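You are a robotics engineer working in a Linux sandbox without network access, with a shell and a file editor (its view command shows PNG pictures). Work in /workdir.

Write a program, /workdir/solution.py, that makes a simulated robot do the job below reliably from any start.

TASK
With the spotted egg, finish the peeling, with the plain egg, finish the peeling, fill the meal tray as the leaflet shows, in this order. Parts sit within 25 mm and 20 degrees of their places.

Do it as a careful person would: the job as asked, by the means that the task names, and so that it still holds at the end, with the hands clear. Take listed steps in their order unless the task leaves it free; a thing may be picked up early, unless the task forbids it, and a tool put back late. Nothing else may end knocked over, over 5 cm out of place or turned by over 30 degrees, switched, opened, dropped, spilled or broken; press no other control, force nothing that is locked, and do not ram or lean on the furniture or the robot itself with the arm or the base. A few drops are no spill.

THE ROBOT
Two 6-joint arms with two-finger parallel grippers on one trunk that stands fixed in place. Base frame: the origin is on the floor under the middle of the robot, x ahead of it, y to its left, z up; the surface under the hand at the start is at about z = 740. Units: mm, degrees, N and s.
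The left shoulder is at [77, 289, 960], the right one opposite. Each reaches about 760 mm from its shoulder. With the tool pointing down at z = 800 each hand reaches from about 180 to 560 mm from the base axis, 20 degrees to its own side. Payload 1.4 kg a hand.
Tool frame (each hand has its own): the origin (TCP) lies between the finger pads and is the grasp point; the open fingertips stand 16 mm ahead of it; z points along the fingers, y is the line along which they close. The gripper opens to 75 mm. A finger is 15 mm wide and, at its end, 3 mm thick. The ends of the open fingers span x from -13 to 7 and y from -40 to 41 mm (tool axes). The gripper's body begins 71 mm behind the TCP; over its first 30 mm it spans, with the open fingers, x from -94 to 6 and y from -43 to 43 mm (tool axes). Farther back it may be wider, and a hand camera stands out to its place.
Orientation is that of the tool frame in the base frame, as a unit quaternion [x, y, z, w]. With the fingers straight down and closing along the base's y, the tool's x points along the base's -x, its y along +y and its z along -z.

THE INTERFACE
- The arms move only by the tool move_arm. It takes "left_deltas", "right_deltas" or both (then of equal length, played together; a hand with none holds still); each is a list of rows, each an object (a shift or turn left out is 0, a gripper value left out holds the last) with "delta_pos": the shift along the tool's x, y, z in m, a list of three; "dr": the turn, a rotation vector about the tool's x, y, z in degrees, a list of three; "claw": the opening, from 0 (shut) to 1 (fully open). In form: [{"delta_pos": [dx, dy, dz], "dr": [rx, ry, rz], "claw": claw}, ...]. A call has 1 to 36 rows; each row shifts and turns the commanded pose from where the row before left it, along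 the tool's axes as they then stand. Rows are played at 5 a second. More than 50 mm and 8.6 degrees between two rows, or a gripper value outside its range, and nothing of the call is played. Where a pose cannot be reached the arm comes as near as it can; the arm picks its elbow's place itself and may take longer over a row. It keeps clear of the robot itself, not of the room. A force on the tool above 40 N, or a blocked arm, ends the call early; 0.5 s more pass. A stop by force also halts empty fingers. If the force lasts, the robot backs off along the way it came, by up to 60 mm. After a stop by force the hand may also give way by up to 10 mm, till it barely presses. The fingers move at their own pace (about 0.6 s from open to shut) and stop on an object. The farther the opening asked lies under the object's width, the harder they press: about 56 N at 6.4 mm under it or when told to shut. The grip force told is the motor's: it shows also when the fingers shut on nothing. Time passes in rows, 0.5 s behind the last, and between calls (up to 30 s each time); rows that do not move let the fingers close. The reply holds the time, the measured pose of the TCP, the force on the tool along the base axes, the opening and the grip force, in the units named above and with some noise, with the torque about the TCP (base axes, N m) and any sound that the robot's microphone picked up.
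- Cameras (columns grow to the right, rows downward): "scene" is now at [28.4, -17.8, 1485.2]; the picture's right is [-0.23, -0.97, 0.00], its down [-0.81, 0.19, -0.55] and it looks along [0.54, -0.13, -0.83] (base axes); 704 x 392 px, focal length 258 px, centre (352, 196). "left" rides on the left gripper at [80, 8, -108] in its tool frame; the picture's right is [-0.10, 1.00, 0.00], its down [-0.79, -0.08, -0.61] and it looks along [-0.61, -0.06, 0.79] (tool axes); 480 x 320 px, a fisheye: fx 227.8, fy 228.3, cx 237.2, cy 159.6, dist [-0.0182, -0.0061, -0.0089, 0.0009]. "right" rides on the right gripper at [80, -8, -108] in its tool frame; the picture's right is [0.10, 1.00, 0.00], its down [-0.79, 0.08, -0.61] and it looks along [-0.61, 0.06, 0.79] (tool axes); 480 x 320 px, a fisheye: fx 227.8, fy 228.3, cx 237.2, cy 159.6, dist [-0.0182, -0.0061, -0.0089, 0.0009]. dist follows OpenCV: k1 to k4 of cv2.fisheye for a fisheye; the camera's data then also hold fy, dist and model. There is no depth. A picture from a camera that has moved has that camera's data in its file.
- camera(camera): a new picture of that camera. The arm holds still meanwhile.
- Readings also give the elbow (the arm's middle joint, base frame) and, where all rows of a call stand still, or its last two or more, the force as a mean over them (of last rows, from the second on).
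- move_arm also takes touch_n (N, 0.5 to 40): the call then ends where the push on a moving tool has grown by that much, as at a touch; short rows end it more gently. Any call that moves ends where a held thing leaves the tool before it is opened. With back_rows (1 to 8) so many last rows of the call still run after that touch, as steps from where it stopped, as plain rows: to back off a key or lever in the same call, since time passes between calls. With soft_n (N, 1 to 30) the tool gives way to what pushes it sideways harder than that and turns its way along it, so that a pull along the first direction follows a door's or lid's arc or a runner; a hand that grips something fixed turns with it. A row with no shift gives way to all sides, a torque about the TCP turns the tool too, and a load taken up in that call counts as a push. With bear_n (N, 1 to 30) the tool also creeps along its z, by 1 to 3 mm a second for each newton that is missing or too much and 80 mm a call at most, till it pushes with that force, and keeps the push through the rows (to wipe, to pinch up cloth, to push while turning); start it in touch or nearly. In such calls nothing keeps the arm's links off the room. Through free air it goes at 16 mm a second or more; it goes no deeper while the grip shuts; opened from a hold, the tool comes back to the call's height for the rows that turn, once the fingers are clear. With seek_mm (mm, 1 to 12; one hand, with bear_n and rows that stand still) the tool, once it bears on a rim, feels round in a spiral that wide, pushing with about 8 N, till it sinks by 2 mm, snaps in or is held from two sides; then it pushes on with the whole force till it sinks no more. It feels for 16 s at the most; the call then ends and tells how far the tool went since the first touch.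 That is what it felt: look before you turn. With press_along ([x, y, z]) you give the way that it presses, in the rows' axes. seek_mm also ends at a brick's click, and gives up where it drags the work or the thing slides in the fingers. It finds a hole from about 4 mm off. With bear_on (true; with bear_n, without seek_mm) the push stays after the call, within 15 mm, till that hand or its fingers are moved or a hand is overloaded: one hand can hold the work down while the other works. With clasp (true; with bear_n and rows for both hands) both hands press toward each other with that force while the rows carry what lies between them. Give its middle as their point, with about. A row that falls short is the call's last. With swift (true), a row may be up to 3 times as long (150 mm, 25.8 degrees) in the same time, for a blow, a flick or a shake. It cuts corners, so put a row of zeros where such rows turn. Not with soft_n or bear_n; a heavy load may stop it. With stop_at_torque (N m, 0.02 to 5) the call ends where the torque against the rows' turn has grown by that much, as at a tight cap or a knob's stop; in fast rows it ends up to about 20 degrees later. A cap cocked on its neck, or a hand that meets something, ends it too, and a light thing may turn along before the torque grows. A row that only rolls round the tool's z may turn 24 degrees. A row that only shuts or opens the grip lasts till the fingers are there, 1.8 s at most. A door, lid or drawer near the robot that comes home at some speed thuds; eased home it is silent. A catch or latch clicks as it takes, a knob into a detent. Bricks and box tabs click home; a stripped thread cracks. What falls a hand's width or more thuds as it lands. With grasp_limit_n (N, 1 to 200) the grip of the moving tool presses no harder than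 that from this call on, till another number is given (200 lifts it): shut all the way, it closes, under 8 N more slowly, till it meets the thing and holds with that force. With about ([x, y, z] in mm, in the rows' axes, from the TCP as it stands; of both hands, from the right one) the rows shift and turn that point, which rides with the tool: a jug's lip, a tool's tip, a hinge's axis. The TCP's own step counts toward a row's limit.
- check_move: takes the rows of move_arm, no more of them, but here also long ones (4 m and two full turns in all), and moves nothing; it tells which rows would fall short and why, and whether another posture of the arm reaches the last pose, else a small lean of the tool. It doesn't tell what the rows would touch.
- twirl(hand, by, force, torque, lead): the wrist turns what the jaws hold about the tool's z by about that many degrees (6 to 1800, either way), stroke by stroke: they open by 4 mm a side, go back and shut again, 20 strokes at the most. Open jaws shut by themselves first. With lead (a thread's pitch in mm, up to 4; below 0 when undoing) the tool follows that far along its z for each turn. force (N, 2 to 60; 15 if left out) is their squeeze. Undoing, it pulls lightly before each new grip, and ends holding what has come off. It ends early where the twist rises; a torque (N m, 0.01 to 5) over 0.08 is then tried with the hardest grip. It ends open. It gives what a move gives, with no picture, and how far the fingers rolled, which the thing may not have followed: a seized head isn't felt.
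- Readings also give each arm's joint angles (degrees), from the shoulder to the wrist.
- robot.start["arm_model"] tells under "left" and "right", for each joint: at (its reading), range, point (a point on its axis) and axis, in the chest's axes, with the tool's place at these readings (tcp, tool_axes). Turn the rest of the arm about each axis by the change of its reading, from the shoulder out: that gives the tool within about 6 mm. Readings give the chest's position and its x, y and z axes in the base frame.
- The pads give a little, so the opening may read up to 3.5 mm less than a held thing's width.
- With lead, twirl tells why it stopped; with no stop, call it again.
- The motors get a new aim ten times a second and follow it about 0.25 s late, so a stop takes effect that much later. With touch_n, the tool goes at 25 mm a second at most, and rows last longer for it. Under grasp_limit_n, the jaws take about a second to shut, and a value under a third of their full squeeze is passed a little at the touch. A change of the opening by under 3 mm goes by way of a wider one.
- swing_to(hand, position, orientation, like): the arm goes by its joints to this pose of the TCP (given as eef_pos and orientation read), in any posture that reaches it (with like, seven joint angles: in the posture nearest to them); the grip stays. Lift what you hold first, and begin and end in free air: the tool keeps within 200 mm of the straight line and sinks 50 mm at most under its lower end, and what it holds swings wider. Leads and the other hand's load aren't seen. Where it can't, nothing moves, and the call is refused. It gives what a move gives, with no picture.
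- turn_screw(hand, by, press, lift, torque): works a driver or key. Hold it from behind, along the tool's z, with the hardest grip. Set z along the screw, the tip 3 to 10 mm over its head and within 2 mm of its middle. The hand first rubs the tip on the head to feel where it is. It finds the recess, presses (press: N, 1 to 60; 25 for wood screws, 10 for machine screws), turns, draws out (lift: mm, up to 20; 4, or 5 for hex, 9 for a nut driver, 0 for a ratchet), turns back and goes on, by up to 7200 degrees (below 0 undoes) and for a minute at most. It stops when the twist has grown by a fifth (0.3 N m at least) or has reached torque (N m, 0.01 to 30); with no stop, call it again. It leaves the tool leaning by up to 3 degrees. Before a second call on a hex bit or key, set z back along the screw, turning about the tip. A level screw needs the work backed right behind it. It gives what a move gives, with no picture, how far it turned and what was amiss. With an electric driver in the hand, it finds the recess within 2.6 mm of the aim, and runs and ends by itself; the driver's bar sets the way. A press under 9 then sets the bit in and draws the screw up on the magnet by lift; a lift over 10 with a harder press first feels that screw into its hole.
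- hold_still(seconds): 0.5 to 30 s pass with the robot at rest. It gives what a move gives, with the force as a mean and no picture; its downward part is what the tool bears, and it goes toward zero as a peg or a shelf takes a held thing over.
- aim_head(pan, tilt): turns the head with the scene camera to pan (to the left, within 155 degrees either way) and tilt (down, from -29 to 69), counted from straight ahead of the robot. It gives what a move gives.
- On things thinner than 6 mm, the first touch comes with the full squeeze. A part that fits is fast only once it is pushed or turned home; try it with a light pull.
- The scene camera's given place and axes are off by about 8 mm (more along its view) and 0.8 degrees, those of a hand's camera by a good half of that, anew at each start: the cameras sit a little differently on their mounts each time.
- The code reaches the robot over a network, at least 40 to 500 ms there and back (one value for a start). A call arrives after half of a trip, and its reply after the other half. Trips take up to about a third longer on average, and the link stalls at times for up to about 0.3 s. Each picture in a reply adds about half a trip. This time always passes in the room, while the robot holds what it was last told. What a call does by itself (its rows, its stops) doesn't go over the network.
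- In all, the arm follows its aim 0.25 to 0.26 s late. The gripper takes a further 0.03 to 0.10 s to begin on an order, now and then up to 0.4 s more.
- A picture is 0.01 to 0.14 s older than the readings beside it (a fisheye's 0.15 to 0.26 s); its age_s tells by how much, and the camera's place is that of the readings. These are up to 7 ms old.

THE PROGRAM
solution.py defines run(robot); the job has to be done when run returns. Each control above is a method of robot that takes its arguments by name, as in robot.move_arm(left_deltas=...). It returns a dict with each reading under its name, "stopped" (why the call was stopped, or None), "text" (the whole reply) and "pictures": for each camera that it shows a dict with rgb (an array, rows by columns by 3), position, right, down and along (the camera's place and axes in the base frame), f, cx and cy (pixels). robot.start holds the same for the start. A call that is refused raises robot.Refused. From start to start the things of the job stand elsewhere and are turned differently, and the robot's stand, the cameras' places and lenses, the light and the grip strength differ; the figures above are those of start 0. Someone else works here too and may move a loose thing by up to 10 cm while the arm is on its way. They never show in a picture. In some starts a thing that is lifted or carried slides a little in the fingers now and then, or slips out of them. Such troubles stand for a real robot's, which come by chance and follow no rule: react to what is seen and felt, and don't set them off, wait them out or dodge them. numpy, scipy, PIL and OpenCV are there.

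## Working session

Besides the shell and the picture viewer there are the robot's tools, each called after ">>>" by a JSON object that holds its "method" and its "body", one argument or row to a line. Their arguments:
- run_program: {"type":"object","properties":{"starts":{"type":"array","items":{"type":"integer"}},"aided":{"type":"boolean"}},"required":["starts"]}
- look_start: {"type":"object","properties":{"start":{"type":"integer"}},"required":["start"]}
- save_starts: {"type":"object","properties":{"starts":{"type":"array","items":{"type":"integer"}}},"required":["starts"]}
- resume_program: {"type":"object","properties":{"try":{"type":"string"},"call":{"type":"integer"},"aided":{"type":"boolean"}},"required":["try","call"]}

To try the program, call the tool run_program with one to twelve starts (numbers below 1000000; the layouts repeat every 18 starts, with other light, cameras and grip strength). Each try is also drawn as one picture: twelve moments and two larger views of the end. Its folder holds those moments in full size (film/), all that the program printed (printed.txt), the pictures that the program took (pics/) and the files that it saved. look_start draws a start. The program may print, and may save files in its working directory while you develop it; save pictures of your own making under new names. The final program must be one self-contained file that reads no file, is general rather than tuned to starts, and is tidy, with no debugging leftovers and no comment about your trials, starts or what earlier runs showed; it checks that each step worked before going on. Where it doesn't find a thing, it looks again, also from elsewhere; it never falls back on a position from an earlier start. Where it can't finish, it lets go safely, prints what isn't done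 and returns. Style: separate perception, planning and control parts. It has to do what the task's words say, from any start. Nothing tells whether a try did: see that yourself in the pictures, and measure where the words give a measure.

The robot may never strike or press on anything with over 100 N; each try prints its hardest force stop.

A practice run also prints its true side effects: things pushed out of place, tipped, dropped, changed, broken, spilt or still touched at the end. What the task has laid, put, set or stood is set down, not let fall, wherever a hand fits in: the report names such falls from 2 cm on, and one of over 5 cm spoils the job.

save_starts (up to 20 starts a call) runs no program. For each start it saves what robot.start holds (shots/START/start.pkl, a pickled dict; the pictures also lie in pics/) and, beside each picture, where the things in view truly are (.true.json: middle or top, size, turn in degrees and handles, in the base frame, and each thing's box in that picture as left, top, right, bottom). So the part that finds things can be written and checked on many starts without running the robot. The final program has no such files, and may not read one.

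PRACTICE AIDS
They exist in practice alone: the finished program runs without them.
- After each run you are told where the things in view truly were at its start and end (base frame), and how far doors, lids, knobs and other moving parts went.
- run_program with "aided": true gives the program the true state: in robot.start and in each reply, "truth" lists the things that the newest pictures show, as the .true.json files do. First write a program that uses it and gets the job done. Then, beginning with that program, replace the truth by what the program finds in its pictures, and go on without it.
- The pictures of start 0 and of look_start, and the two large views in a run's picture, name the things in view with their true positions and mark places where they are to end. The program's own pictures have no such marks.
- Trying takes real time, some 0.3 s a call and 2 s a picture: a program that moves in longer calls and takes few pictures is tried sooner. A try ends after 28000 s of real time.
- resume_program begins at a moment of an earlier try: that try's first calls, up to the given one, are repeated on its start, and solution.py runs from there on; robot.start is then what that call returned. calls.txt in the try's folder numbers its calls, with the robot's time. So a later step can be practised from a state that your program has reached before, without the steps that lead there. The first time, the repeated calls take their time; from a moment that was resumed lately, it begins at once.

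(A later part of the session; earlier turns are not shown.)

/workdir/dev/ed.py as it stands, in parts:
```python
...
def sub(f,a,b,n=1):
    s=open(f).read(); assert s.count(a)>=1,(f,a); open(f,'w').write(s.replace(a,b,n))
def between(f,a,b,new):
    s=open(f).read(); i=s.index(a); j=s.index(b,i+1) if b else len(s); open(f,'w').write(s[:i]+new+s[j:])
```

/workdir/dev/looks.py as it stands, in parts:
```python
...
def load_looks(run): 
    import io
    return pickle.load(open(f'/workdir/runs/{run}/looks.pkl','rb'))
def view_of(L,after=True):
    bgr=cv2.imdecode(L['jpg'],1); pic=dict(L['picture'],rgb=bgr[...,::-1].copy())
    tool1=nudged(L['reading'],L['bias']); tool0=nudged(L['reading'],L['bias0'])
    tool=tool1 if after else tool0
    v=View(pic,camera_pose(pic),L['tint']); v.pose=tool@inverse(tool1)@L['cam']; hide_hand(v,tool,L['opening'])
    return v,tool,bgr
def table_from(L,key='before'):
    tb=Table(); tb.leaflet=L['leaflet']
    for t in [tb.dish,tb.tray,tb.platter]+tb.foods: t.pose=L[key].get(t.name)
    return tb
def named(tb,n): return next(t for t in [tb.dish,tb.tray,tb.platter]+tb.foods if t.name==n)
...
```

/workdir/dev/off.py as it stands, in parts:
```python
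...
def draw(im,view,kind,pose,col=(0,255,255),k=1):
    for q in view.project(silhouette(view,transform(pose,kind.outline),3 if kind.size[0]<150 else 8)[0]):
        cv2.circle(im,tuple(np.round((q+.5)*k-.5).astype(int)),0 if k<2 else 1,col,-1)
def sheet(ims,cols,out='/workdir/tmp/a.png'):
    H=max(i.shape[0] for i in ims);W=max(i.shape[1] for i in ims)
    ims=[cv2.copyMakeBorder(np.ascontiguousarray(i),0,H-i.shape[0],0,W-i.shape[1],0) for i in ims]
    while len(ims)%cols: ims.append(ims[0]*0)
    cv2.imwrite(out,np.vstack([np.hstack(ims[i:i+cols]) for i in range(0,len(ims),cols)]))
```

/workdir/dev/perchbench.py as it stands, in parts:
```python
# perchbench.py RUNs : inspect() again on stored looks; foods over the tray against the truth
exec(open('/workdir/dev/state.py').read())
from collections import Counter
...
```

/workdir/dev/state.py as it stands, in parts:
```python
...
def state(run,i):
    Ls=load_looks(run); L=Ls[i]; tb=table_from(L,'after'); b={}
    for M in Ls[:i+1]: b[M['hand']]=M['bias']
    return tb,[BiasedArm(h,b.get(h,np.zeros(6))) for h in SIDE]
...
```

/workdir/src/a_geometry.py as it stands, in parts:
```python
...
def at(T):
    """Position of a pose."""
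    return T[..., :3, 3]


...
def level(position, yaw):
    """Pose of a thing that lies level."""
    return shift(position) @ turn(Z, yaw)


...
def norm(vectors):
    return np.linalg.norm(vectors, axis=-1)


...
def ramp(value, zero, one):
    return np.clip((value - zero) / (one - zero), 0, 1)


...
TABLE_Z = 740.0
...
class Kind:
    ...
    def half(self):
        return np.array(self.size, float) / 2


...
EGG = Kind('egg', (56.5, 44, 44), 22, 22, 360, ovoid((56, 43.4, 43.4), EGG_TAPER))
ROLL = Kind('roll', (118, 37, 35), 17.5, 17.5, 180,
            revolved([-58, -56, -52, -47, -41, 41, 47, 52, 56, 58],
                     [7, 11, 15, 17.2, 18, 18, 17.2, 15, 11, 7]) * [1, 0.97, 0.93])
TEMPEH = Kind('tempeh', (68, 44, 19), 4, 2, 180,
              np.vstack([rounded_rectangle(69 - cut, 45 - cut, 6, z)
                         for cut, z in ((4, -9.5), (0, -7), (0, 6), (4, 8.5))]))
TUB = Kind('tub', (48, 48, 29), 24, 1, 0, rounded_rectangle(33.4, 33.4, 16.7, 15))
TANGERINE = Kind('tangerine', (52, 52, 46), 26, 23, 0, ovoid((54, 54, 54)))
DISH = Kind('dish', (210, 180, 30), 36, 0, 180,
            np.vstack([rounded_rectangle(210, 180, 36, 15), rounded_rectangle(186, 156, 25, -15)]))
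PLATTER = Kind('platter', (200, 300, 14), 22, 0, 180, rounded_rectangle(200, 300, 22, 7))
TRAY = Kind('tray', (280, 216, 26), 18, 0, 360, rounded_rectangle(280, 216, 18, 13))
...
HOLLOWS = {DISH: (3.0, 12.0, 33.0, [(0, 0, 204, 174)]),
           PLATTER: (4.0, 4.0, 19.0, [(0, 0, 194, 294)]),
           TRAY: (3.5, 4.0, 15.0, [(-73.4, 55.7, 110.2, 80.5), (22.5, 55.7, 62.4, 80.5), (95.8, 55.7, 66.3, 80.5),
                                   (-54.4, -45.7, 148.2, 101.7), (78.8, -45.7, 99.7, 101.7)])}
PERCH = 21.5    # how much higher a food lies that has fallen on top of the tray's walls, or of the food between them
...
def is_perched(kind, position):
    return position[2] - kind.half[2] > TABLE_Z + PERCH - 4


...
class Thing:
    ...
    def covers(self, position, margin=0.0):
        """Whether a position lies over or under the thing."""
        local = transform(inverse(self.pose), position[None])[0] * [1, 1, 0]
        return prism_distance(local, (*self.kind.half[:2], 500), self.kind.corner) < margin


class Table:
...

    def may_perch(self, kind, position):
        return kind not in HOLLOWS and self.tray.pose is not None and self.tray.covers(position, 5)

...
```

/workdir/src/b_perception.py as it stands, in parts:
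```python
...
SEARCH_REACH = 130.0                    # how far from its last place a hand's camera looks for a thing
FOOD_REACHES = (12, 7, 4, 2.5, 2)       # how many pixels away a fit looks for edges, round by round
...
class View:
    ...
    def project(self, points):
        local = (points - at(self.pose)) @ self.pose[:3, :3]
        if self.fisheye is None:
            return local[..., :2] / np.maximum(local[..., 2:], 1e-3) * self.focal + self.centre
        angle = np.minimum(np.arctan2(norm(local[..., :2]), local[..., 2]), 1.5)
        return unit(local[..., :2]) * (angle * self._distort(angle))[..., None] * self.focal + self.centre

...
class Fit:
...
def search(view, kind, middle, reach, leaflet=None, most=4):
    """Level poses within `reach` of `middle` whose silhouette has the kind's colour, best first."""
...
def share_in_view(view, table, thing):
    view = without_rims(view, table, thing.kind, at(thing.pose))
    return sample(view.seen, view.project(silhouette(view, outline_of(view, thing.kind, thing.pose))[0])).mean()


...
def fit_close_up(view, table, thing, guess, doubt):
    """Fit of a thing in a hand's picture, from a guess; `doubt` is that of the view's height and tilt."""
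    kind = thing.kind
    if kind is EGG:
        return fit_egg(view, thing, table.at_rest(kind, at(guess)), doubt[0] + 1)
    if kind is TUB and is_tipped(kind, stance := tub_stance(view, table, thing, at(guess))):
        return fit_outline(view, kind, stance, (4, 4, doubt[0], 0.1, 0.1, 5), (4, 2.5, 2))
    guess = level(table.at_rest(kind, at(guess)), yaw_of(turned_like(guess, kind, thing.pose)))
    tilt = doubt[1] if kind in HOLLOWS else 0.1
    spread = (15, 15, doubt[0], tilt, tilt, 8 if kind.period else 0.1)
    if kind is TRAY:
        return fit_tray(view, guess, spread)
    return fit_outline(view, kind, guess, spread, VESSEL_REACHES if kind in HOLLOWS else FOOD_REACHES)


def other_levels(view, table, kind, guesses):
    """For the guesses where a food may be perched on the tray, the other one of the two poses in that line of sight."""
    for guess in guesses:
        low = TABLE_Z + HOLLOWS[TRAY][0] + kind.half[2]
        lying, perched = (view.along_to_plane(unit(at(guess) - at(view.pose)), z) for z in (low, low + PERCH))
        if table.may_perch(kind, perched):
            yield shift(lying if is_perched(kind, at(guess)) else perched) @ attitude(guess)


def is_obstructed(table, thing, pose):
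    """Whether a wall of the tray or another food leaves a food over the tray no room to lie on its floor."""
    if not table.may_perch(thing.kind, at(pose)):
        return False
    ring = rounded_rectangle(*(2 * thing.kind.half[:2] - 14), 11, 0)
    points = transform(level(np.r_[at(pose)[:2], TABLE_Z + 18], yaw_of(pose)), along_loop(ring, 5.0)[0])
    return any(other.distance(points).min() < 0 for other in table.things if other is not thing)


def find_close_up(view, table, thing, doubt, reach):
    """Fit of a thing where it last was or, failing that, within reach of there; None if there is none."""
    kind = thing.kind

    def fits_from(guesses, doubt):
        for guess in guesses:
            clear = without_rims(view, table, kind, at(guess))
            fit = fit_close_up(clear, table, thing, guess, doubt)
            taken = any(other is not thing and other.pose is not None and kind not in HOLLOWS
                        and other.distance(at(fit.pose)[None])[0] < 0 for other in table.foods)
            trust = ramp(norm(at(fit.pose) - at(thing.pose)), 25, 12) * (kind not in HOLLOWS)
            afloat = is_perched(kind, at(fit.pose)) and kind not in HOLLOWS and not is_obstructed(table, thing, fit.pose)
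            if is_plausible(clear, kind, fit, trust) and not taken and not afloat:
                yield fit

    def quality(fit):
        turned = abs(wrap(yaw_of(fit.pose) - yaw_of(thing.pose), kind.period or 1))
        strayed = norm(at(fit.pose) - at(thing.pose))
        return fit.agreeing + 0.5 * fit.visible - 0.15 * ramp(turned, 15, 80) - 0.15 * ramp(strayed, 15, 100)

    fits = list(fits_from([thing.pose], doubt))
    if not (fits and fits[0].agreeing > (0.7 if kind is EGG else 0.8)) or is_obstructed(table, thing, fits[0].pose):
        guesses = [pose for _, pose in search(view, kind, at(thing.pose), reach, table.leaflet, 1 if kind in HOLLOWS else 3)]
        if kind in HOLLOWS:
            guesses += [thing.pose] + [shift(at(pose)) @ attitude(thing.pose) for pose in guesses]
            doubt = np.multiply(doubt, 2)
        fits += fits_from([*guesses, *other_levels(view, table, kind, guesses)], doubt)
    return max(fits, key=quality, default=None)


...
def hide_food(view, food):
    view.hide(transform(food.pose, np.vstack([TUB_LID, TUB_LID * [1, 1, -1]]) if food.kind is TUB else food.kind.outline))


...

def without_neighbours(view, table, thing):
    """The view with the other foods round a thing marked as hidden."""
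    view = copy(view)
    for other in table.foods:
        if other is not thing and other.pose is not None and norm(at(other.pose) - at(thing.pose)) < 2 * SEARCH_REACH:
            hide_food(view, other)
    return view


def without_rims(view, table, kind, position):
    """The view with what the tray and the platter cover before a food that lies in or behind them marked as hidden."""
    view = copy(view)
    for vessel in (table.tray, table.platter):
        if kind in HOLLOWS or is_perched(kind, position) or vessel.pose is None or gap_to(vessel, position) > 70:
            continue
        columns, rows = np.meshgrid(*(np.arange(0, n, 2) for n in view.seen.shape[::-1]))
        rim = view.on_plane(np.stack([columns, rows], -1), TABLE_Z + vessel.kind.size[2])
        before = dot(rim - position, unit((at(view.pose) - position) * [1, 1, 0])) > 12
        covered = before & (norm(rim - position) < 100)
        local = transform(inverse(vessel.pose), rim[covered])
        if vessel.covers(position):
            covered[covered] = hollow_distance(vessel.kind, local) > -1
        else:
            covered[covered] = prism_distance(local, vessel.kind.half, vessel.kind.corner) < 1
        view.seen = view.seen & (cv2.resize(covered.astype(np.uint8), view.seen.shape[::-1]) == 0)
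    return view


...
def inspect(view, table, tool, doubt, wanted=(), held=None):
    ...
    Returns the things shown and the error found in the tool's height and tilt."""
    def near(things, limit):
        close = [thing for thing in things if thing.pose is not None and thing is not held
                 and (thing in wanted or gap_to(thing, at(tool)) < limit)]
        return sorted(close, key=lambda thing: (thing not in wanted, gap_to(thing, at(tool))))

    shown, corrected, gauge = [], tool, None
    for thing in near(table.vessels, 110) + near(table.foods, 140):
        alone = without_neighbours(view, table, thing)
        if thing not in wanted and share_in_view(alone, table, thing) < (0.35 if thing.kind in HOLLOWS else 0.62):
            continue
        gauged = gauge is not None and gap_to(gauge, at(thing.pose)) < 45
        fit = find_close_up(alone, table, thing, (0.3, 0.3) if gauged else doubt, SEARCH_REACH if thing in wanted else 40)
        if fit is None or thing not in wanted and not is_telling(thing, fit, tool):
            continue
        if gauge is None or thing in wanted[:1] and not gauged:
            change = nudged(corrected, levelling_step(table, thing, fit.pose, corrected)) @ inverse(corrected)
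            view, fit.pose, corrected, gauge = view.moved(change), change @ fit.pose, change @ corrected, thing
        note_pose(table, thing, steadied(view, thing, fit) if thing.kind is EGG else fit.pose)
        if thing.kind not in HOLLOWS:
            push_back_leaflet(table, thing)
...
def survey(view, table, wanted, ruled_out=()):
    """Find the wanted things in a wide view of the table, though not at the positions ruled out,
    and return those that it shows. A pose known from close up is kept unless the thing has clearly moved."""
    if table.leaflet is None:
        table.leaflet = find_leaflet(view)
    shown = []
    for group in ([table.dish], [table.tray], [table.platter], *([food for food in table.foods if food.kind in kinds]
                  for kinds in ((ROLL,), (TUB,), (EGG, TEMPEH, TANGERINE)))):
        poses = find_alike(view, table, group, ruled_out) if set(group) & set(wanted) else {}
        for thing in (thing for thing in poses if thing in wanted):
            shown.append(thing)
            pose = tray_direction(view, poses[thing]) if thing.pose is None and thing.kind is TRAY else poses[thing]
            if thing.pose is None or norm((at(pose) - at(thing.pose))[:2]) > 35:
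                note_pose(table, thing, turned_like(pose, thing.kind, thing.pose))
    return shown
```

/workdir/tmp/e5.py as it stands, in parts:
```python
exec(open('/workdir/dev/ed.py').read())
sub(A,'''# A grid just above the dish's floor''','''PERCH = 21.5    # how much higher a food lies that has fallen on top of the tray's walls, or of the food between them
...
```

```bash
cd /workdir && cat dev/off.py dev/state.py | head -60; (time python dev/perchbench.py 057_start0 057_start2 057_start4 > tmp/pb1.txt) 2>&1 | grep real & (python dev/perchbench.py 057_start6 057_start9 057_start11 > tmp/pb2.txt); wait; cat tmp/pb1.txt tmp/pb2.txt | grep " tub " | awk 'NR%2==0' | cut -c1-120
```

```text
# offline helpers
import pickle,json,glob,sys,time
for _f in sorted(glob.glob('/workdir/src/[a-e]_*.py')): exec(compile(open(_f).read(),_f,'exec'))
np.set_printoptions(precision=1,suppress=True,linewidth=170)
KIND={'spotted egg':EGG,'plain egg':EGG,'steel meal tray':TRAY,'rice cake roll':ROLL,'fried tempeh':TEMPEH,'chilli sauce tub':TUB,'tangerine':TANGERINE,'green peeling dish':DISH,'serving platter':PLATTER}
def readpose(r,h):
    T=shift(r[h+'_eef_pos']); T[:3,:3]=Rotation.from_quat(r[h+'_orientation']).as_matrix(); return T
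def truepose(t): return level(np.array(t['centre'],float),t['yaw'])
def draw(im,view,kind,pose,col=(0,255,255),k=1):
    for q in view.project(silhouette(view,transform(pose,kind.outline),3 if kind.size[0]<150 else 8)[0]):
        cv2.circle(im,tuple(np.round((q+.5)*k-.5).astype(int)),0 if k<2 else 1,col,-1)
def sheet(ims,cols,out='/workdir/tmp/a.png'):
    H=max(i.shape[0] for i in ims);W=max(i.shape[1] for i in ims)
    ims=[cv2.copyMakeBorder(np.ascontiguousarray(i),0,H-i.shape[0],0,W-i.shape[1],0) for i in ims]
    while len(ims)%cols: ims.append(ims[0]*0)
    cv2.imwrite(out,np.vstack([np.hstack(ims[i:i+cols]) for i in range(0,len(ims),cols)]))
exec(open('/workdir/dev/looks.py').read())
class BiasedArm:
    def __init__(s,h,bias=np.zeros(6)): s.hand=h; s.shunned=[]; s.b=bias; s.pose=parking(h)
    def reach_margin(s,T,*c):
        T=nudged(T,-s.b); return np.min([reach_margin(s.hand,P) for P in (T,*(f(T) for f in c))],0)
def state(run,i):
    Ls=load_looks(run); L=Ls[i]; tb=table_from(L,'after'); b={}
    for M in Ls[:i+1]: b[M['hand']]=M['bias']
    return tb,[BiasedArm(h,b.get(h,np.zeros(6))) for h in SIDE]
def ang(h,T):
    z,x,y=Rotation.from_matrix((T@turn(Y,180))[:3,:3]).as_euler('ZXY',degrees=True)
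    return '%s(r%d c%d l%d t%d)'%(np.round(at(T)).astype(int).tolist(),norm((at(T)-arm_base(h))[:2]),wrap(z-azimuth(h,at(T))),-y,x)
real	2m5.125s
057_start0 50 tub wanted true True floor ('1.00 0.37', array([ 10.8, -26.4, -22. ]))
057_start0 55 tub wanted true True none None
057_start0 58 tub wanted true True none None
057_start0 60 tub wanted true True none None
057_start0 66 tub wanted true True floor ('0.64 0.46', array([  6. ,   8.1, -17.4]))
057_start0 69 tub wanted true True floor ('0.68 0.43', array([  1.7,  20.2, -17.4]))
057_start0 73 tub wanted true True none None
057_start0 76 tub wanted true True floor ('0.63 0.47', array([ 14. ,  -4.7, -20.4]))
057_start0 79 tub wanted true True floor ('0.83 0.30', array([  3.1,   3.4, -17.4]))
057_start0 81 tub wanted true True none None
057_start0 83 tub wanted true True floor ('0.99 0.34', array([  5.8,  12. , -17.4]))
057_start0 85 tub wanted true True none None
057_start0 87 tub wanted true True floor ('0.96 0.36', array([  6.6,  10.6, -17.4]))
057_start0 89 tub wanted true True floor ('0.74 0.43', array([  7.8,  -1.3, -17.4]))
057_start0 91 tub wanted true True floor ('0.92 0.35', array([  7.9,  -2.3, -16.4]))
057_start6 47 tub wanted true True none None
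057_start6 49 tub wanted true True none None
057_start6 51 tub wanted true True floor ('0.91 0.78', array([ 16.2,  51.3, -21. ]))
057_start6 53 tub wanted true True floor ('0.92 0.63', array([ 21.5, -12.1, -21. ]))
057_start6 57 tub wanted true True none None
057_start6 63 tub wanted true True floor ('0.92 0.61', array([ -5.8,  -4.5, -23.9]))
057_start6 67 tub wanted true True none None
057_start6 70 tub wanted true True none None
057_start6 74 tub wanted true True none None
057_start6 76 tub wanted true True none None
057_start6 95 tub - true True floor ('0.88 0.41', array([  2.4,  -8.7, -20. ]))
057_start6 100 tub - true True floor ('0.90 0.49', array([ -0.9,  -2.8, -20. ]))
057_start6 110 tub wanted true True none None
057_start6 118 tub wanted true True none None
057_start6 126 tub wanted true True none None
057_start6 130 tub wanted true True none None
057_start6 132 tub wanted true True none None
057_start6 135 tub wanted true True none None
057_start6 137 tub wanted true True none None
```

```bash
cd /workdir && cat > dev/perchshow.py <<'EOF'
# stdin "run look": crop round the true tub
exec(open('/workdir/dev/state.py').read())
ims=[];C={}
for line in sys.stdin:
    run,i=line.split(); Ls=C.setdefault(run,load_looks(run)); L=Ls[int(i)]
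    v,tool,bgr=view_of(L); q=[q for q in L['truth'] if q['name']=='chilli sauce tub'][0]; c=np.array(q['centre'],float)
    k=2; im=cv2.resize(bgr,None,fx=k,fy=k,interpolation=cv2.INTER_CUBIC)
    tb=table_from(L,'after'); t=named(tb,'tub'); t.pose=L['before']['tub']
    w=without_neighbours(v,tb,t); m=cv2.resize(w.seen.astype(np.uint8),None,fx=k,fy=k,interpolation=0); im[m==0]=(im[m==0]*0.6).astype(np.uint8)
    draw(im,v,TUB,L['before']['tub'],(0,255,0),k); draw(im,v,TUB,level(c,0),(0,255,255),k)
    p=v.project(c); im=cv2.copyMakeBorder(im,*[800]*4,0); x,y=((p.clip(-100,600)+400)*k).astype(int); h=140
    im=im[y-h:y+h,x-h:x+h].copy(); cv2.putText(im,run[9:]+' '+i,(3,14),0,.5,(255,255,255),1); ims.append(im)
    print(run,i,c,q.get('size'),at(L['before']['tub']),round(L['before']['tub'][2,2],2))
sheet(ims,5)
EOF
for i in 50 55 58 66 69 73 81; do echo 057_start0 $i; done > tmp/l.txt; for i in 47 51 53 63 67 95 110 126; do echo 057_start6 $i; done >> tmp/l.txt; python dev/perchshow.py < tmp/l.txt
```

```text
057_start0 50 [ 461. -105.  780.] [48.0, 48.0, 29.0] [471.3 -96.8 764.6] 0.22
057_start0 55 [419. -98. 780.] [48.0, 48.0, 29.0] [445.1 -85.  758. ] 1.0
057_start0 58 [419. -98. 780.] [48.0, 48.0, 29.0] [ 476.4 -103.8  764.6] 0.22
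057_start0 66 [394. -87. 782.] [48.0, 48.0, 29.0] [414.4 -94.4 764.6] 0.22
057_start0 69 [394. -87. 782.] [48.0, 48.0, 29.0] [394.2 -64.  764.6] 0.22
057_start0 73 [378. -95. 785.] [48.0, 48.0, 29.0] [392.4 -85.  764.6] 0.22
057_start0 81 [358. -90. 782.] [48.0, 48.0, 29.0] [362.6 -85.9 764.6] 0.22
057_start6 47 [604.   7. 779.] [48.0, 48.0, 29.0] [624.3 -10.2 758. ] 1.0
057_start6 51 [604.   7. 779.] [48.0, 48.0, 29.0] [636.  -14.9 758. ] 1.0
057_start6 53 [604.   7. 779.] [48.0, 48.0, 29.0] [614.2  60.2 758. ] -1.0
057_start6 63 [571.  39. 780.] [48.0, 48.0, 29.0] [582.6  11.1 758. ] 1.0
057_start6 67 [571.  39. 780.] [48.0, 48.0, 29.0] [591.1  56.2 758. ] 1.0
057_start6 95 [566.  31. 778.] [48.0, 48.0, 29.0] [543.1  54.6 758. ] 1.0
057_start6 110 [566.  31. 778.] [48.0, 48.0, 29.0] [563.4  22.9 758. ] 1.0
057_start6 126 [566.  31. 778.] [48.0, 48.0, 29.0] [566.3  20.8 758. ] 1.0
```

View /workdir/tmp/a.png

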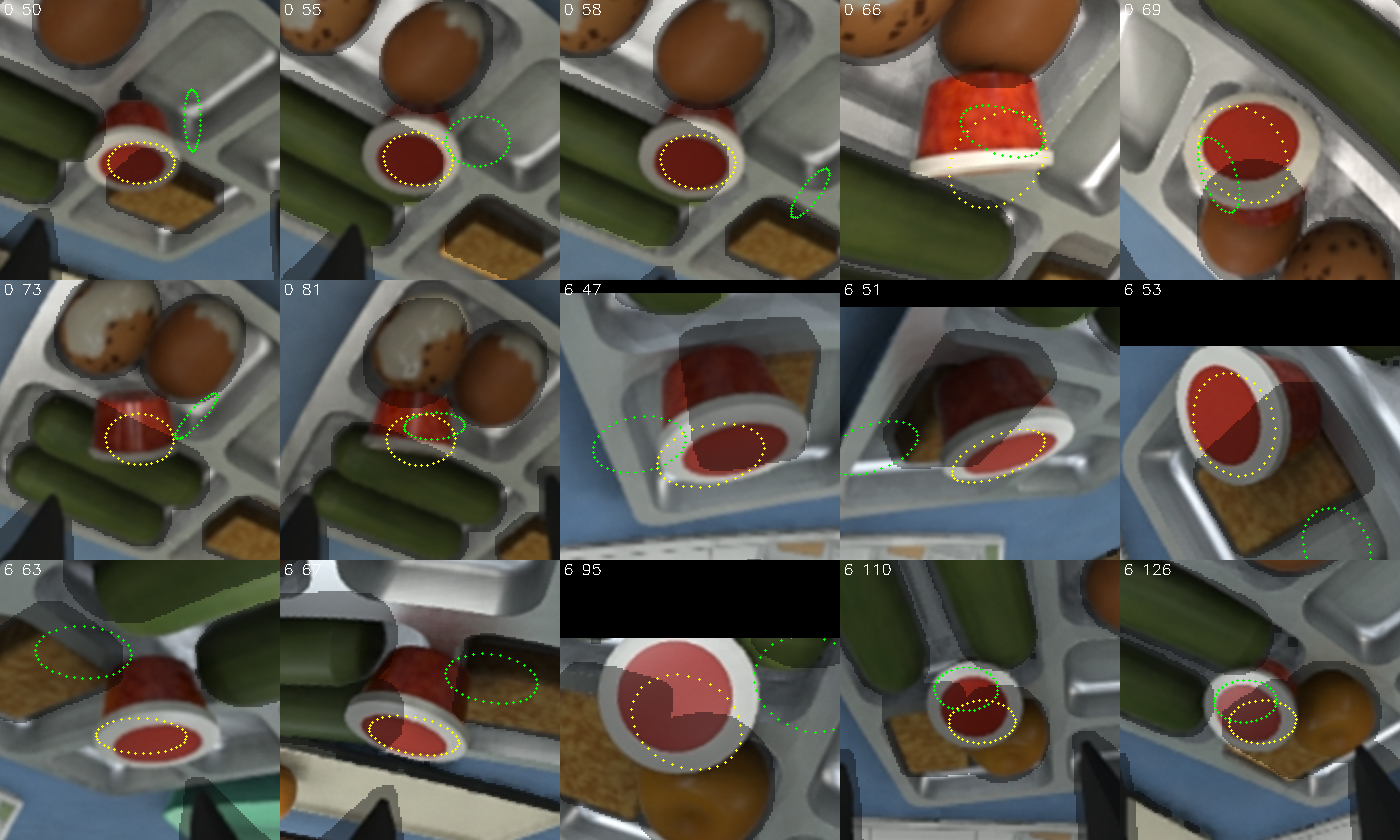

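```bash
cd /workdir && for r in runs/04[0-9]_* runs/05[0-5]_*; do n=$(grep -c -i "left the tool\|slipped" $r/printed.txt 2>/dev/null); if [ "$n" != "0" ] && [ -n "$n" ]; then echo "$r: $(grep -i 'setback' $r/printed.txt | cut -c10-70 | tr '\n' '|' | cut -c1-200)"; fi; done; ls runs | cut -c1-3 | uniq -c | tail -20; head -c 600 runs/055_start245/calls.txt
```

```text
runs/040_start89: the right arm stopped: stopped in row 2 (right hand): the hel|
runs/043_start43: the right arm stopped: stopped in row 11 (right hand): the he|the right arm stopped: stopped in row 1 (right hand): the hel|
runs/043_start48: no room to set the spotted egg down|the first roll is not where it was expected|the left arm stopped: stopped in row 9 (left hand): the held |
runs/046_start206: the right arm stopped: stopped in row 11 (right hand): the he|
runs/046_start207: the left arm stopped: stopped in row 4 (left hand): the held |
runs/047_start200: the left arm stopped: stopped in row 2 (left hand): the held |the left arm stopped: stopped in row 3 (left hand): the held |no way to get at the plain egg|the left arm stopped: stopped in row 2 (left 
runs/047_start208: the left arm stopped: stopped in row 4 (left hand): the held |the tray is not where it was expected|the plain egg is not where it was expected|
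runs/052_start16: a piece of shell came along with the spotted egg|the left arm stopped: stopped in row 2 (left hand): the held |a piece of shell came along with the plain egg|the tempeh was not between the fingers|
runs/053_start230: the right arm stopped: stopped in row 4 (right hand): the hel|the tray leaves no way to go on|
runs/053_start232: the spotted egg was not between the fingers|the tray is not where it was expected|the plain egg was not between the fingers|the right arm stopped: stopped in row 7 (right hand): the hel|
runs/054_start12: the tray leaves no way to go on|the right arm stopped: stopped in row 14 (right hand): the he|
runs/055_start244: the right arm stopped: stopped in row 21 (right hand): the he|
runs/055_start245: a piece of shell came along with the spotted egg|the left arm stopped: stopped in row 1 (left hand): the held |the tub is not where it was expected|the tub is not where it was expected|the tub is not 
runs/055_start248: the right arm stopped: stopped in row 7 (right hand): the hel|
      4 038
      4 039
      6 040
     12 041
      1 042
     12 043
      1 044
      1 045
     12 046
      2 047
      2 048
      2 049
      2 050
      6 051
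      6 052
     12 053
      4 054
     12 055
      4 056
      6 057
1 3.3 s move_arm
2 6.9 s move_arm
3 8.2 s aim_head
4 8.5 s camera
5 15.6 s move_arm
6 16.6 s move_arm
7 16.8 s camera
8 20.8 s move_arm
9 21.8 s move_arm
10 22.1 s camera
11 25.6 s move_arm
12 27.0 s move_arm
13 28.0 s move_arm
14 29.0 s move_arm
15 29.2 s camera
16 31.1 s move_arm
17 33.1 s move_arm
18 34.1 s move_arm
19 35.1 s move_arm
20 36.1 s move_arm
21 38.7 s move_arm
22 39.9 s move_arm
23 42.0 s move_arm
24 43.9 s move_arm
25 44.8 s move_arm
26 45.1 s camera
27 47.5 s move_arm
28 48.7 s move_arm
29 49.7 s move_arm
30 50.8 s move_arm
31 51.8 s move_arm
32 53.8 s move_arm
33 55.5 s move_
```

```bash
cd /workdir && sed -n 1,330p src/b_perception.py
```

```text
# ======================================================================
# Perception
# ======================================================================

TABLE_TINT = np.array([-0.20, 0.21])    # log(red / green), log(blue / green) where steel is neutral
WORK_AREA = np.array([[200.0, -680.0], [920.0, 520.0]])
SEARCH_REACH = 130.0                    # how far from its last place a hand's camera looks for a thing
FOOD_REACHES = (12, 7, 4, 2.5, 2)       # how many pixels away a fit looks for edges, round by round
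VESSEL_REACHES = (20, *FOOD_REACHES)


def camera_pose(picture):
    u, _, vt = np.linalg.svd(np.array([picture['right'], picture['down'], picture['along']], float).T)
    T = shift(picture['position'])
    T[:3, :3] = u @ vt
    return T


def sample(image, pixels):
    """Values of an image at pixel places; zero outside it."""
    return map_coordinates(np.asarray(image, np.float32), [pixels[..., 1], pixels[..., 0]], order=1, cval=0)


class View:
    """One picture with its camera's model and its colours."""

    def __init__(self, picture, pose, tint=TABLE_TINT):
        self.rgb = np.asarray(picture['rgb'])[..., :3]
        self.pose = pose
        self.focal = np.array([picture['f'], picture.get('fy', picture['f'])], float)
        self.centre = np.array([picture['cx'], picture['cy']], float)
        self.fisheye = np.array(picture['dist'], float) if picture.get('model') == 'fisheye' else None
        smooth = cv2.GaussianBlur(self.rgb.astype(np.float32), (0, 0), 0.6)
        self.brightness = smooth.max(-1)
        self.log_brightness = np.log(self.brightness + 6)
        logs = np.log(smooth + 6)
        self.log_red = logs[..., 0]
        ratios = logs[..., [0, 2]] - logs[..., [1]]
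        self.tint = self._table_tint(ratios, tint)
        self.red, self.blue = np.moveaxis(ratios - self.tint + TABLE_TINT, -1, 0)
        black = (self.brightness < 12) | ((self.brightness < 50) & (np.hypot(self.red, self.blue) < 0.14))
        self.seen = cv2.dilate(black.astype(np.uint8), np.ones((3, 3))) == 0

    def _table_tint(self, ratios, fallback):
        """The table's colour in this picture, which gives the white balance."""
        rows, columns = (grid.astype(int) for grid in combinations(*(np.arange(0, n, 4) for n in ratios.shape[:2])))
        pixels = np.c_[columns, rows]
        ground = self.on_plane(pixels, TABLE_Z)[:, :2]
        usable = ((ground > WORK_AREA[0]) & (ground < WORK_AREA[1])).all(1) & (self.brightness[rows, columns] > 40)
        colours = ratios[rows, columns][usable]
        blueness = colours[:, 1] - colours[:, 0]
        blueness[colours[:, 1] < -0.04] = 0
        if np.sum(blueness > 0.18) < 120:
            return fallback
        return np.median(colours[blueness > np.percentile(blueness[blueness > 0.18], 80) - 0.06], 0)

    def moved(self, change):
        """The same picture with its camera's pose changed."""
        other = copy(self)
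        other.pose = change @ self.pose
        return other

    def _distort(self, angle):
        return 1 + np.polyval(np.r_[self.fisheye[::-1], 0], angle ** 2)

    def project(self, points):
        local = (points - at(self.pose)) @ self.pose[:3, :3]
        if self.fisheye is None:
            return local[..., :2] / np.maximum(local[..., 2:], 1e-3) * self.focal + self.centre
        angle = np.minimum(np.arctan2(norm(local[..., :2]), local[..., 2]), 1.5)
        return unit(local[..., :2]) * (angle * self._distort(angle))[..., None] * self.focal + self.centre

    def rays(self, pixels):
        plane = (pixels - self.centre) / self.focal
        if self.fisheye is None:
            local = unit(np.concatenate([plane, np.ones_like(plane[..., :1])], -1))
        else:
            angle = norm(plane)
            for _ in range(6):
                angle = norm(plane) / self._distort(angle)
            local = np.concatenate([unit(plane) * np.sin(angle)[..., None], np.cos(angle)[..., None]], -1)
        return local @ self.pose[:3, :3].T

    def along_to_plane(self, directions, z):
        return at(self.pose) + directions * (z - at(self.pose)[2]) / np.minimum(directions[..., 2:], -1e-3)

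    def on_plane(self, pixels, z):
        return self.along_to_plane(self.rays(pixels), z)

    def hide(self, points, margin=2):
        """Mark what lies behind a convex body as not seen."""
        mask = np.zeros(self.seen.shape, np.uint8)
        cv2.fillPoly(mask, [np.round(self.project(silhouette(self, points)[0])).astype(np.int32)], 1)
        self.seen = self.seen & (cv2.dilate(mask, np.ones((2 * margin + 1,) * 2)) == 0)

    @cached_property
    def orange(self):
        """Egg shell, tempeh and tangerine, with spots and glints filled in."""
        orange = (ramp(self.red - self.blue, 0.2, 0.55) * ramp(self.red, 0.02, 0.16)
                  * ramp(self.red + self.blue, 0.5, 0.3))
        return cv2.morphologyEx(orange, cv2.MORPH_CLOSE, np.ones((3, 3))) if self.fisheye is not None else orange

    @cached_property
    def pale(self):
        """Egg white, the inside of loose shell, steel and paper."""
        return ramp(self.red, -0.3, -0.08) * ramp(self.blue, 0.14, 0.06) * (1 - self.orange)

    def colour_of(self, kind):
        """How well each pixel's colour suits a kind, from 0 to 1."""
        red, blue = self.red, self.blue
        if kind is TRAY:
            return ramp(np.hypot(red, blue), 0.27, 0.05)
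        if kind is PLATTER:
            return ramp(np.hypot(red - 0.07, blue + 0.13), 0.27, 0.05)
        if kind is DISH:
            return ramp(red + blue, -0.05, -0.45) * ramp(red - blue, 0.2, 0.05)
        if kind is ROLL:
            return ramp(red + blue, -0.08, -0.5) * ramp(red, 0.14, 0.02) * ramp(red - blue, -0.05, 0.15)
        if kind is TUB:
            return ramp(red + blue, 0.08, 0.7)
        if kind is EGG:
            return self.orange + 0.5 * self.pale
        return self.orange


# ---------------------------------------------------------------- outlines

def silhouette(view, points, spacing=3.0):
    """Evenly spaced points on the silhouette of a convex body, and its direction there."""
    offsets = points - at(view.pose)
    ahead = unit(unit(offsets).mean(0))
    across = unit(np.cross(ahead, np.eye(3)[np.argmin(abs(ahead))]))
    flat = np.c_[offsets @ across, offsets @ np.cross(ahead, across)] / np.maximum(offsets @ ahead, 1.0)[:, None]
    hull = cv2.convexHull((flat * 1000).astype(np.float32), returnPoints=False)[:, 0]
    return along_loop(points[hull], spacing)


def along_loop(corners, spacing):
    loop = np.vstack([corners, corners[:1]])
    run = np.r_[0, np.cumsum(norm(np.diff(loop, axis=0)))]
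    stations = np.linspace(0, run[-1], max(24, int(run[-1] / spacing)), endpoint=False)

    def point(where):
        return np.stack([np.interp(where % run[-1], run, column) for column in loop.T], -1)

    return point(stations), unit(point(stations + 1.5) - point(stations - 1.5))


def image_normals(view, points, directions, inside):
    """Pixels of points on an edge, and the unit normals there that lead away from `inside`."""
    pixels = view.project(points)
    tangents = unit(view.project(points + directions) - pixels)
    normals = np.c_[tangents[:, 1], -tangents[:, 0]]
    away = pixels - view.project(points + 2 * unit(inside - points))
    return pixels, normals * np.where(dot(normals, away) < 0, -1, 1)[:, None]


def find_steps(image, seen, pixels, normals, reach, least, either_way=False):
    """Along each normal, the place where the image falls most steeply; and which places count."""
    offsets = np.arange(-reach - 2.5, reach + 2.6, 0.5)
    line = pixels[:, None] + normals[:, None] * offsets[:, None]
    kernel = np.array([1, 2, 2, 2, 0, -2, -2, -2, -1]) / 7
    window = np.lib.stride_tricks.sliding_window_view
    fall = window(sample(image, line), len(kernel), axis=1) @ kernel
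    fall = abs(fall) if either_way else fall
    fall[~window(sample(seen, line) > 0.99, len(kernel), axis=1).all(-1)] = np.nan
    offsets = offsets[4:-4]
    peak = np.nan_to_num(fall * (1 - 0.3 * (offsets / reach) ** 2)).argmax(1).clip(1, len(offsets) - 2)
    before, top, after = (fall[np.arange(len(pixels)), peak + k] for k in (-1, 0, 1))
    found = (top > least) & (top > 0.95 * before) & (top > 0.95 * after)
    fine = np.nan_to_num(0.25 * (before - after) / np.minimum(before - 2 * top + after, -1e-6)).clip(-0.5, 0.5)
    return pixels + normals * (offsets[peak] + fine)[:, None], found


def tray_seams():
    """Points, directions and middles of the edges of the tray's compartments (its own frame)."""
    _, _, corner, hollows = HOLLOWS[TRAY]
    loops = [rounded_rectangle(length, width, corner, TRAY.half[2]) + [x, y, 0] for x, y, length, width in hollows]
    seams = [(*along_loop(loop, 8.0), loop.mean(0)) for loop in loops]
    return np.concatenate([np.broadcast_arrays(*seam) for seam in seams], 1)


TRAY_SEAMS = tray_seams()


def seams_in_view(view, pose):
    """Points on the tray's seams, their pixels and the normals there."""
    points, directions, middles = TRAY_SEAMS
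    points = transform(pose, points)
    return points, *image_normals(view, points, transform(attitude(pose), directions), transform(pose, middles))


def in_sight(view, pixels, normals):
    return np.minimum(sample(view.seen, pixels - 3 * normals), sample(view.seen, pixels + 3 * normals)) > 0.99


def outline_of(view, kind, pose):
    """Points whose silhouette has a thing's colour. Of the tub, they are on its label or its wall or both, whichever show."""
    if kind is TUB:
        to_camera = unit(transform(inverse(pose), at(view.pose)[None]))
        wall = transform(pose, 19 * unit(to_camera * [1, 1, 0]) - 5 * Z)
        if to_camera[0, 2] < 0.15:
            return transform(pose, TUB_WALL)
        if to_camera[0, 2] < 0.65 and sample(view.seen, view.project(wall))[0] > 0.5:
            return transform(pose, np.vstack([TUB.outline, TUB_WALL]))
    return transform(pose, kind.outline)


def outline_edges(view, kind, pose, reach):
    """Points on a thing's outline, the picture's edges near them, the normals there,
    which edges were found, and how surely each should show: an egg's white and the tub's lid are faint."""
    body = outline_of(view, kind, pose)
    points, directions = silhouette(view, body, max(2.5, kind.size[0] / 55))
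    pixels, normals = image_normals(view, points, directions, body.mean(0))
    visible = in_sight(view, pixels, normals)
    local = transform(inverse(pose), points)
    if kind is EGG:
        faint = is_bare(local)
        edges, found = find_steps(view.orange, view.seen, pixels, normals, reach, 0.3)
        white_edges, white_found = find_steps(view.log_red, view.seen, pixels, normals, min(reach, 5), 0.12)
        edges[faint], found[faint] = white_edges[faint], white_found[faint]
    else:
        faint = (local[:, 2] > 3.5) & (kind is TUB and local[:, 2].min() < 0)
        edges, found = find_steps(view.colour_of(kind), view.seen, pixels, normals, reach, 0.15)
    return points, edges, normals, found, visible * np.where(faint & ~found, 0.3, 1)


def inner_edges(view, kind, pose, reach):
    """Like outline_edges, for the edges within the outline: the tray's seams and the edge of an egg's shell."""
    if kind is TRAY and reach <= 4:
        points, pixels, normals = seams_in_view(view, pose)
        edges, found = find_steps(view.log_brightness, view.seen, pixels, normals, reach, 0.06, True)
        yield points[found], edges[found], normals[found]
    if kind is EGG:
        corners = SHELL_EDGE * [0.7, 1]
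        run = np.r_[0, np.cumsum(norm(np.diff(corners, axis=0)))]
        around, from_tip = (np.interp(np.arange(0, run[-1], 4), run, column) for column in SHELL_EDGE.T)
        points, outward = on_egg(around, from_tip)
        points, outward = transform(pose, points), transform(attitude(pose), outward)
        directions = unit(np.gradient(points, axis=0))
        pixels, normals = image_normals(view, points, directions, points + np.cross(outward, directions))
        edges, found = find_steps(view.orange, view.seen, pixels, normals, reach, 0.3, True)
        found &= dot(outward, unit(at(view.pose) - points)) > 0.35
        yield points[found], edges[found], normals[found]


@dataclass
class Fit:
    pose: np.ndarray
    agreeing: float     # share of the visible outline that lies on an edge
    visible: float      # share of the outline that is visible


def fit_outline(view, kind, guess, spread, reaches, scale=1.0):
    """Move a guessed pose until the kind's outline lies on the picture's edges.
    `spread` holds the likely errors of the guess: three shifts and three turns."""
    sized = guess * [scale, scale, scale, 1]
    step = np.zeros(6)
    firmness = np.diag(1 / np.square(spread, dtype=float))
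    for reach in reaches:
        pose = nudged(sized, step)
        points, edges, normals, found, visible = outline_edges(view, kind, pose, reach)
        parts = [(points[found], edges[found], normals[found]), *inner_edges(view, kind, pose, reach)]
        points, edges, normals = (np.vstack(column) for column in zip(*parts))
        local = transform(inverse(pose), points)
        softness = max(0.6, reach / 4)
        for _ in range(5):
            trials = nudged(sized, step + np.vstack([np.zeros(6), 0.05 * np.eye(6)]))
            misses = dot(view.project(transform(trials, local)) - edges, normals)
            slopes = (misses[1:] - misses[0]) / 0.05
            weighted = slopes * min(0.4, 12 / (len(points) + 1)) / (softness ** 2 + misses[0] ** 2)
            step = step - np.linalg.solve(weighted @ slopes.T + firmness, weighted @ misses[0] + firmness @ step)
    agreeing = np.sum(abs(misses[0, :found.sum()]) < 1 + view.focal[0] / norm(at(guess) - at(view.pose)))
    return Fit(nudged(guess, step), min(1.0, agreeing / max(visible.sum(), 1)), visible.mean())


def seam_strength(view, pose, offsets=np.zeros((1, 3))):
    """How sharply the picture changes across the tray's seams, for each offset from a pose."""
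    points, _, normals = seams_in_view(view, pose)
    sides = view.project(points + offsets[:, None]) + np.array([1.2, -1.2])[:, None, None, None] * normals
    steps, seen = abs(np.subtract(*sample(view.log_brightness, sides))), sample(view.seen, sides).min(0)
    return dot(steps.clip(max=0.2), seen) / (seen.sum(-1) + 10)


def fit_tray(view, guess, spread):
    """Fit of the tray by its outline and its seams. A part of the outline leaves it free
    to slide, so fits also start from the places nearby where the seams show best."""
    offsets = ground_grid(np.zeros(3), 16, 1.6).reshape(-1, 3)
    strength, fits = seam_strength(view, guess, offsets), [fit_outline(view, TRAY, guess, spread, VESSEL_REACHES)]
    for _ in range(3):
        best = offsets[strength.argmax()]
        fits.append(fit_outline(view, TRAY, shift(best) @ guess, spread, (4, 4, 2.5, 2)))
        strength[norm(offsets - best) < 6] = 0
    fit = max(fits, key=lambda fit: seam_strength(view, fit.pose)[0] * (1 + fit.agreeing))
    return Fit(fit.pose, (fit.agreeing + ramp(seam_strength(view, fit.pose)[0], 0.06, 0.15)) / 2,
               (fit.visible + sample(view.seen, seams_in_view(view, fit.pose)[1]).mean()) / 2)


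# ---------------------------------------------------------------- searching

def footprint(view, body, grid):
    """Mask of the grid points that a convex body covers in the picture."""
    cell = grid[1, 0, 0] - grid[0, 0, 0]
    shadow = (view.along_to_plane(unit(body - at(view.pose)), grid[0, 0, 2]) - grid[0, 0])[:, 1::-1] / cell
    mask = np.zeros(grid.shape[:2], np.uint8)
    cv2.fillConvexPoly(mask, cv2.convexHull(np.round(shadow.clip(-999, 999) * 16).astype(np.int32)), 1, shift=4)
    return mask


def correlate(image, template):
    return cv2.filter2D(image.astype(np.float32), -1, template.astype(np.float32), borderType=cv2.BORDER_CONSTANT)


def behind_leaflet(view, leaflet, points):
    """Which points the leaflet, with its printed foods, hides from the camera."""
    face = inverse(leaflet @ turn(Y, LEAFLET_LEAN))
    points, camera = transform(face, points), at(face @ view.pose)
    share = camera[0] / np.minimum(camera[0] - points[..., :1], -1e-6)
    crossing = camera + share * (points - camera)
    return (points[..., 0] > 0) & (abs(crossing[..., 1]) < LEAFLET_WIDTH / 2 + 10) & (crossing[..., 2] < LEAFLET_LENGTH + 10)


def search(view, kind, middle, reach, leaflet=None, most=4):
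    """Level poses within `reach` of `middle` whose silhouette has the kind's colour, best first."""
    cell = (5.0 if kind in HOLLOWS else 2.5) * (1 if view.fisheye is not None else 1.3)
    radius = 1.25 * np.hypot(*kind.half[:2]) + 18
    grid = ground_grid(middle, np.add(reach, radius), cell)
    pixels = view.project(grid)
    seen = sample(view.seen, pixels)
```

```bash
cd /workdir && cat > tmp/e.py <<'EOF'
exec(open('/workdir/dev/ed.py').read())
between(B,'def other_levels(','def is_obstructed(','')
sub(B,'''def find_close_up(view, table, thing, doubt, reach):''','''def guesses_round(view, table, thing, reach):
    """Poses within reach of a thing's last one where the picture has its colour: on a floor, or perched on the tray."""
    kind = thing.kind

    def found(middle):
        clear = without_neighbours(view, table, thing, middle)
        return [pose for _, pose in search(clear, kind, middle, reach, table.leaflet, 1 if kind in HOLLOWS else 3)]

    low = at(thing.pose) - PERCH * is_perched(kind, at(thing.pose)) * Z
    high = found(low + PERCH * Z) if table.may_perch(kind, low, reach) else []
    return found(low) + [pose for pose in high if is_obstructed(table, thing, pose)]


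def find_close_up(view, table, thing, doubt, reach):''')
sub(B,'''            clear = without_rims(view, table, kind, at(guess))
''','''            clear = without_rims(without_neighbours(view, table, thing, at(guess)), table, kind, at(guess))
''')
sub(B,'''is_perched(kind, at(fit.pose)) and kind not in HOLLOWS and not''','''is_perched(kind, at(fit.pose)) and not''')
sub(B,'''        guesses = [pose for _, pose in search(view, kind, at(thing.pose), reach, table.leaflet, 1 if kind in HOLLOWS else 3)]
''','''        guesses = guesses_round(view, table, thing, reach)
''')
sub(B,'''fits_from([*guesses, *other_levels(view, table, kind, guesses)], doubt)''','''fits_from(guesses, doubt)''')
sub(B,'''        return fit.agreeing + 0.5 * fit.visible - 0.15 * ramp(turned, 15, 80) - 0.15 * ramp(strayed, 15, 100)
''','''        sunk = is_obstructed(table, thing, fit.pose) and not is_perched(kind, at(fit.pose))
        return fit.agreeing + 0.5 * fit.visible - 0.15 * (ramp(turned, 15, 80) + ramp(strayed, 15, 100) + sunk)
''')
sub(B,'''    tilt = doubt[1] if kind in HOLLOWS else 0.1
''','''    tilt = doubt[1] if kind in HOLLOWS else 8 if is_perched(kind, at(guess)) else 0.1
''')
between(B,'def without_neighbours(','def without_rims(','''def without_neighbours(view, table, thing, position):
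    """The view with the other foods round a thing marked as hidden; if it is perched there, only those of its colour."""
    view = copy(view)
    for other in table.foods:
        alike = any({other.kind, thing.kind} <= set(kinds) for kinds in LOOKALIKES)
        if other is not thing and other.pose is not None and (alike or not is_perched(thing.kind, position)):
            if norm(at(other.pose) - at(thing.pose)) < 2 * SEARCH_REACH:
                hide_food(view, other)
    return view


''')
sub(B,'''    view = without_rims(view, table, thing.kind, at(thing.pose))
''','''    view = without_rims(without_neighbours(view, table, thing, at(thing.pose)), table, thing.kind, at(thing.pose))
''')
sub(B,'''        alone = without_neighbours(view, table, thing)
        if thing not in wanted and share_in_view(alone, table''','''        if thing not in wanted and share_in_view(view, table''')
sub(B,'find_close_up(alone, table','find_close_up(view, table')
sub(B,'''    for group in ([table.dish], [table.tray], [table.platter], *([food for food in table.foods if food.kind in kinds]
                  for kinds in ((ROLL,), (TUB,), (EGG, TEMPEH, TANGERINE)))):
''','''    for kinds in LOOKALIKES:
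        group = [thing for thing in table.everything if thing.kind in kinds]
''')
sub(B,'''VESSEL_REACHES = (20, *FOOD_REACHES)
''','''VESSEL_REACHES = (20, *FOOD_REACHES)
LOOKALIKES = ((DISH,), (TRAY,), (PLATTER,), (ROLL,), (TUB,), (EGG, TEMPEH, TANGERINE))      # the kinds of each colour
''')
sub(A,'''    return position[2] - kind.half[2] > TABLE_Z + PERCH - 4''','''    return kind not in HOLLOWS and position[2] - kind.half[2] > TABLE_Z + PERCH - 4''')
sub(A,'''    def may_perch(self, kind, position):
        return kind not in HOLLOWS and self.tray.pose is not None and self.tray.covers(position, 5)''','''    def may_perch(self, kind, position, margin=5.0):
        return kind not in HOLLOWS and self.tray.pose is not None and self.tray.covers(position, margin)''')
sub('/workdir/dev/perchbench.py','without_neighbours(v,tb,t)','v')
EOF
cat dev/ed.py; python tmp/e.py; grep -n "without_neighbours" dev/*.py | cut -c1-80; grep -n "class Kind" -A16 src/a_geometry.py | head -30
cat > dev/pb.sh <<'EOF'
#!/bin/bash
cd /workdir; python dev/perchbench.py 057_start0 057_start2 057_start4 > tmp/pb1.txt & python dev/perchbench.py 057_start6 057_start9 057_start11 > tmp/pb2.txt; wait
cat tmp/pb1.txt tmp/pb2.txt | grep "^(" | awk '{n=$NF; $NF=""; s[$0]+=n} END{for(k in s) print k, s[k]}' | sort
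EOF
chmod +x dev/pb.sh; dev/pb.sh
```

```text
A,B,C,D,E=['/workdir/src/'+n for n in ('a_geometry.py','b_perception.py','c_planning.py','d_control.py','e_job.py')]
def sub(f,a,b,n=1):
    s=open(f).read(); assert s.count(a)>=1,(f,a); open(f,'w').write(s.replace(a,b,n))
def between(f,a,b,new):
    s=open(f).read(); i=s.index(a); j=s.index(b,i+1) if b else len(s); open(f,'w').write(s[:i]+new+s[j:])
dev/eggdishbench.py:13:            fit=find_close_up(without_neighbours(v,tb,e),
dev/eggfit.py:39:            a=without_rims(without_neighbours(v,tb,t),tb,EGG,at
dev/eggstat.py:21:            al=without_neighbours(v,tb,egg)
dev/eggtex.py:8:    v=without_neighbours(v,tb,egg)
dev/eggtraybench.py:10:        fit=find_close_up(without_neighbours(v,tb,e),tb,e
dev/perchshow.py:9:    w=without_neighbours(v,tb,t); m=cv2.resize(w.seen.astype(
dev/scores.py:16:                w=without_neighbours(v,tb,th); keep=th.pose; th
dev/stancebench.py:9:    v=without_rims(without_neighbours(v,tb,t),tb,TUB,p); t.
dev/stanceshow.py:11:    t.pose=L['before']['tub']; v2=without_rims(without_neig
dev/tubbench.py:18:            t.pose=p; q=find_close_up(without_neighbours(v,tb
dev/tubshow.py:11:        v=without_neighbours(v,tb,t); q=fit_close_up(v,tb,t,le
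216:class Kind:
217-    """A sort of thing. Its frame is at its middle, with x along its length."""
218-    name: str
219-    size: tuple
220-    corner: float           # radius of its corners, seen from above
221-    edge: float             # radius of its upper and lower edges
222-    period: float           # turn about the vertical after which it looks the same; 0 if round
223-    outline: np.ndarray     # points whose silhouette has the kind's colour
224-
225-    @property
226-    def half(self):
227-        return np.array(self.size, float) / 2
228-
229-
230-EGG_TAPER = 0.12
231-EGG = Kind('egg', (56.5, 44, 44), 22, 22, 360, ovoid((56, 43.4, 43.4), EGG_TAPER))
232-ROLL = Kind('roll', (118, 37, 35), 17.5, 17.5, 180,
('egg', 'floor', 'floor')  303
('egg', 'floor', 'perched')  1
('egg', 'perched', 'floor')  5
('egg', 'perched', 'perched')  32
('roll', 'floor', 'floor')  188
('roll', 'floor', 'perched')  4
('roll', 'perched', 'perched')  8
('tangerine', 'floor', 'floor')  42
('tangerine', 'floor', 'none')  32
('tangerine', 'floor', 'perched')  4
('tangerine', 'perched', 'floor')  3
('tangerine', 'perched', 'perched')  4
('tempeh', 'floor', 'floor')  73
('tempeh', 'floor', 'none')  12
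('tempeh', 'perched', 'floor')  1
('tempeh', 'perched', 'perched')  11
('tub', 'floor', 'floor')  58
('tub', 'perched', 'floor')  29
('tub', 'perched', 'none')  22
('tub', 'perched', 'perched')  77
```

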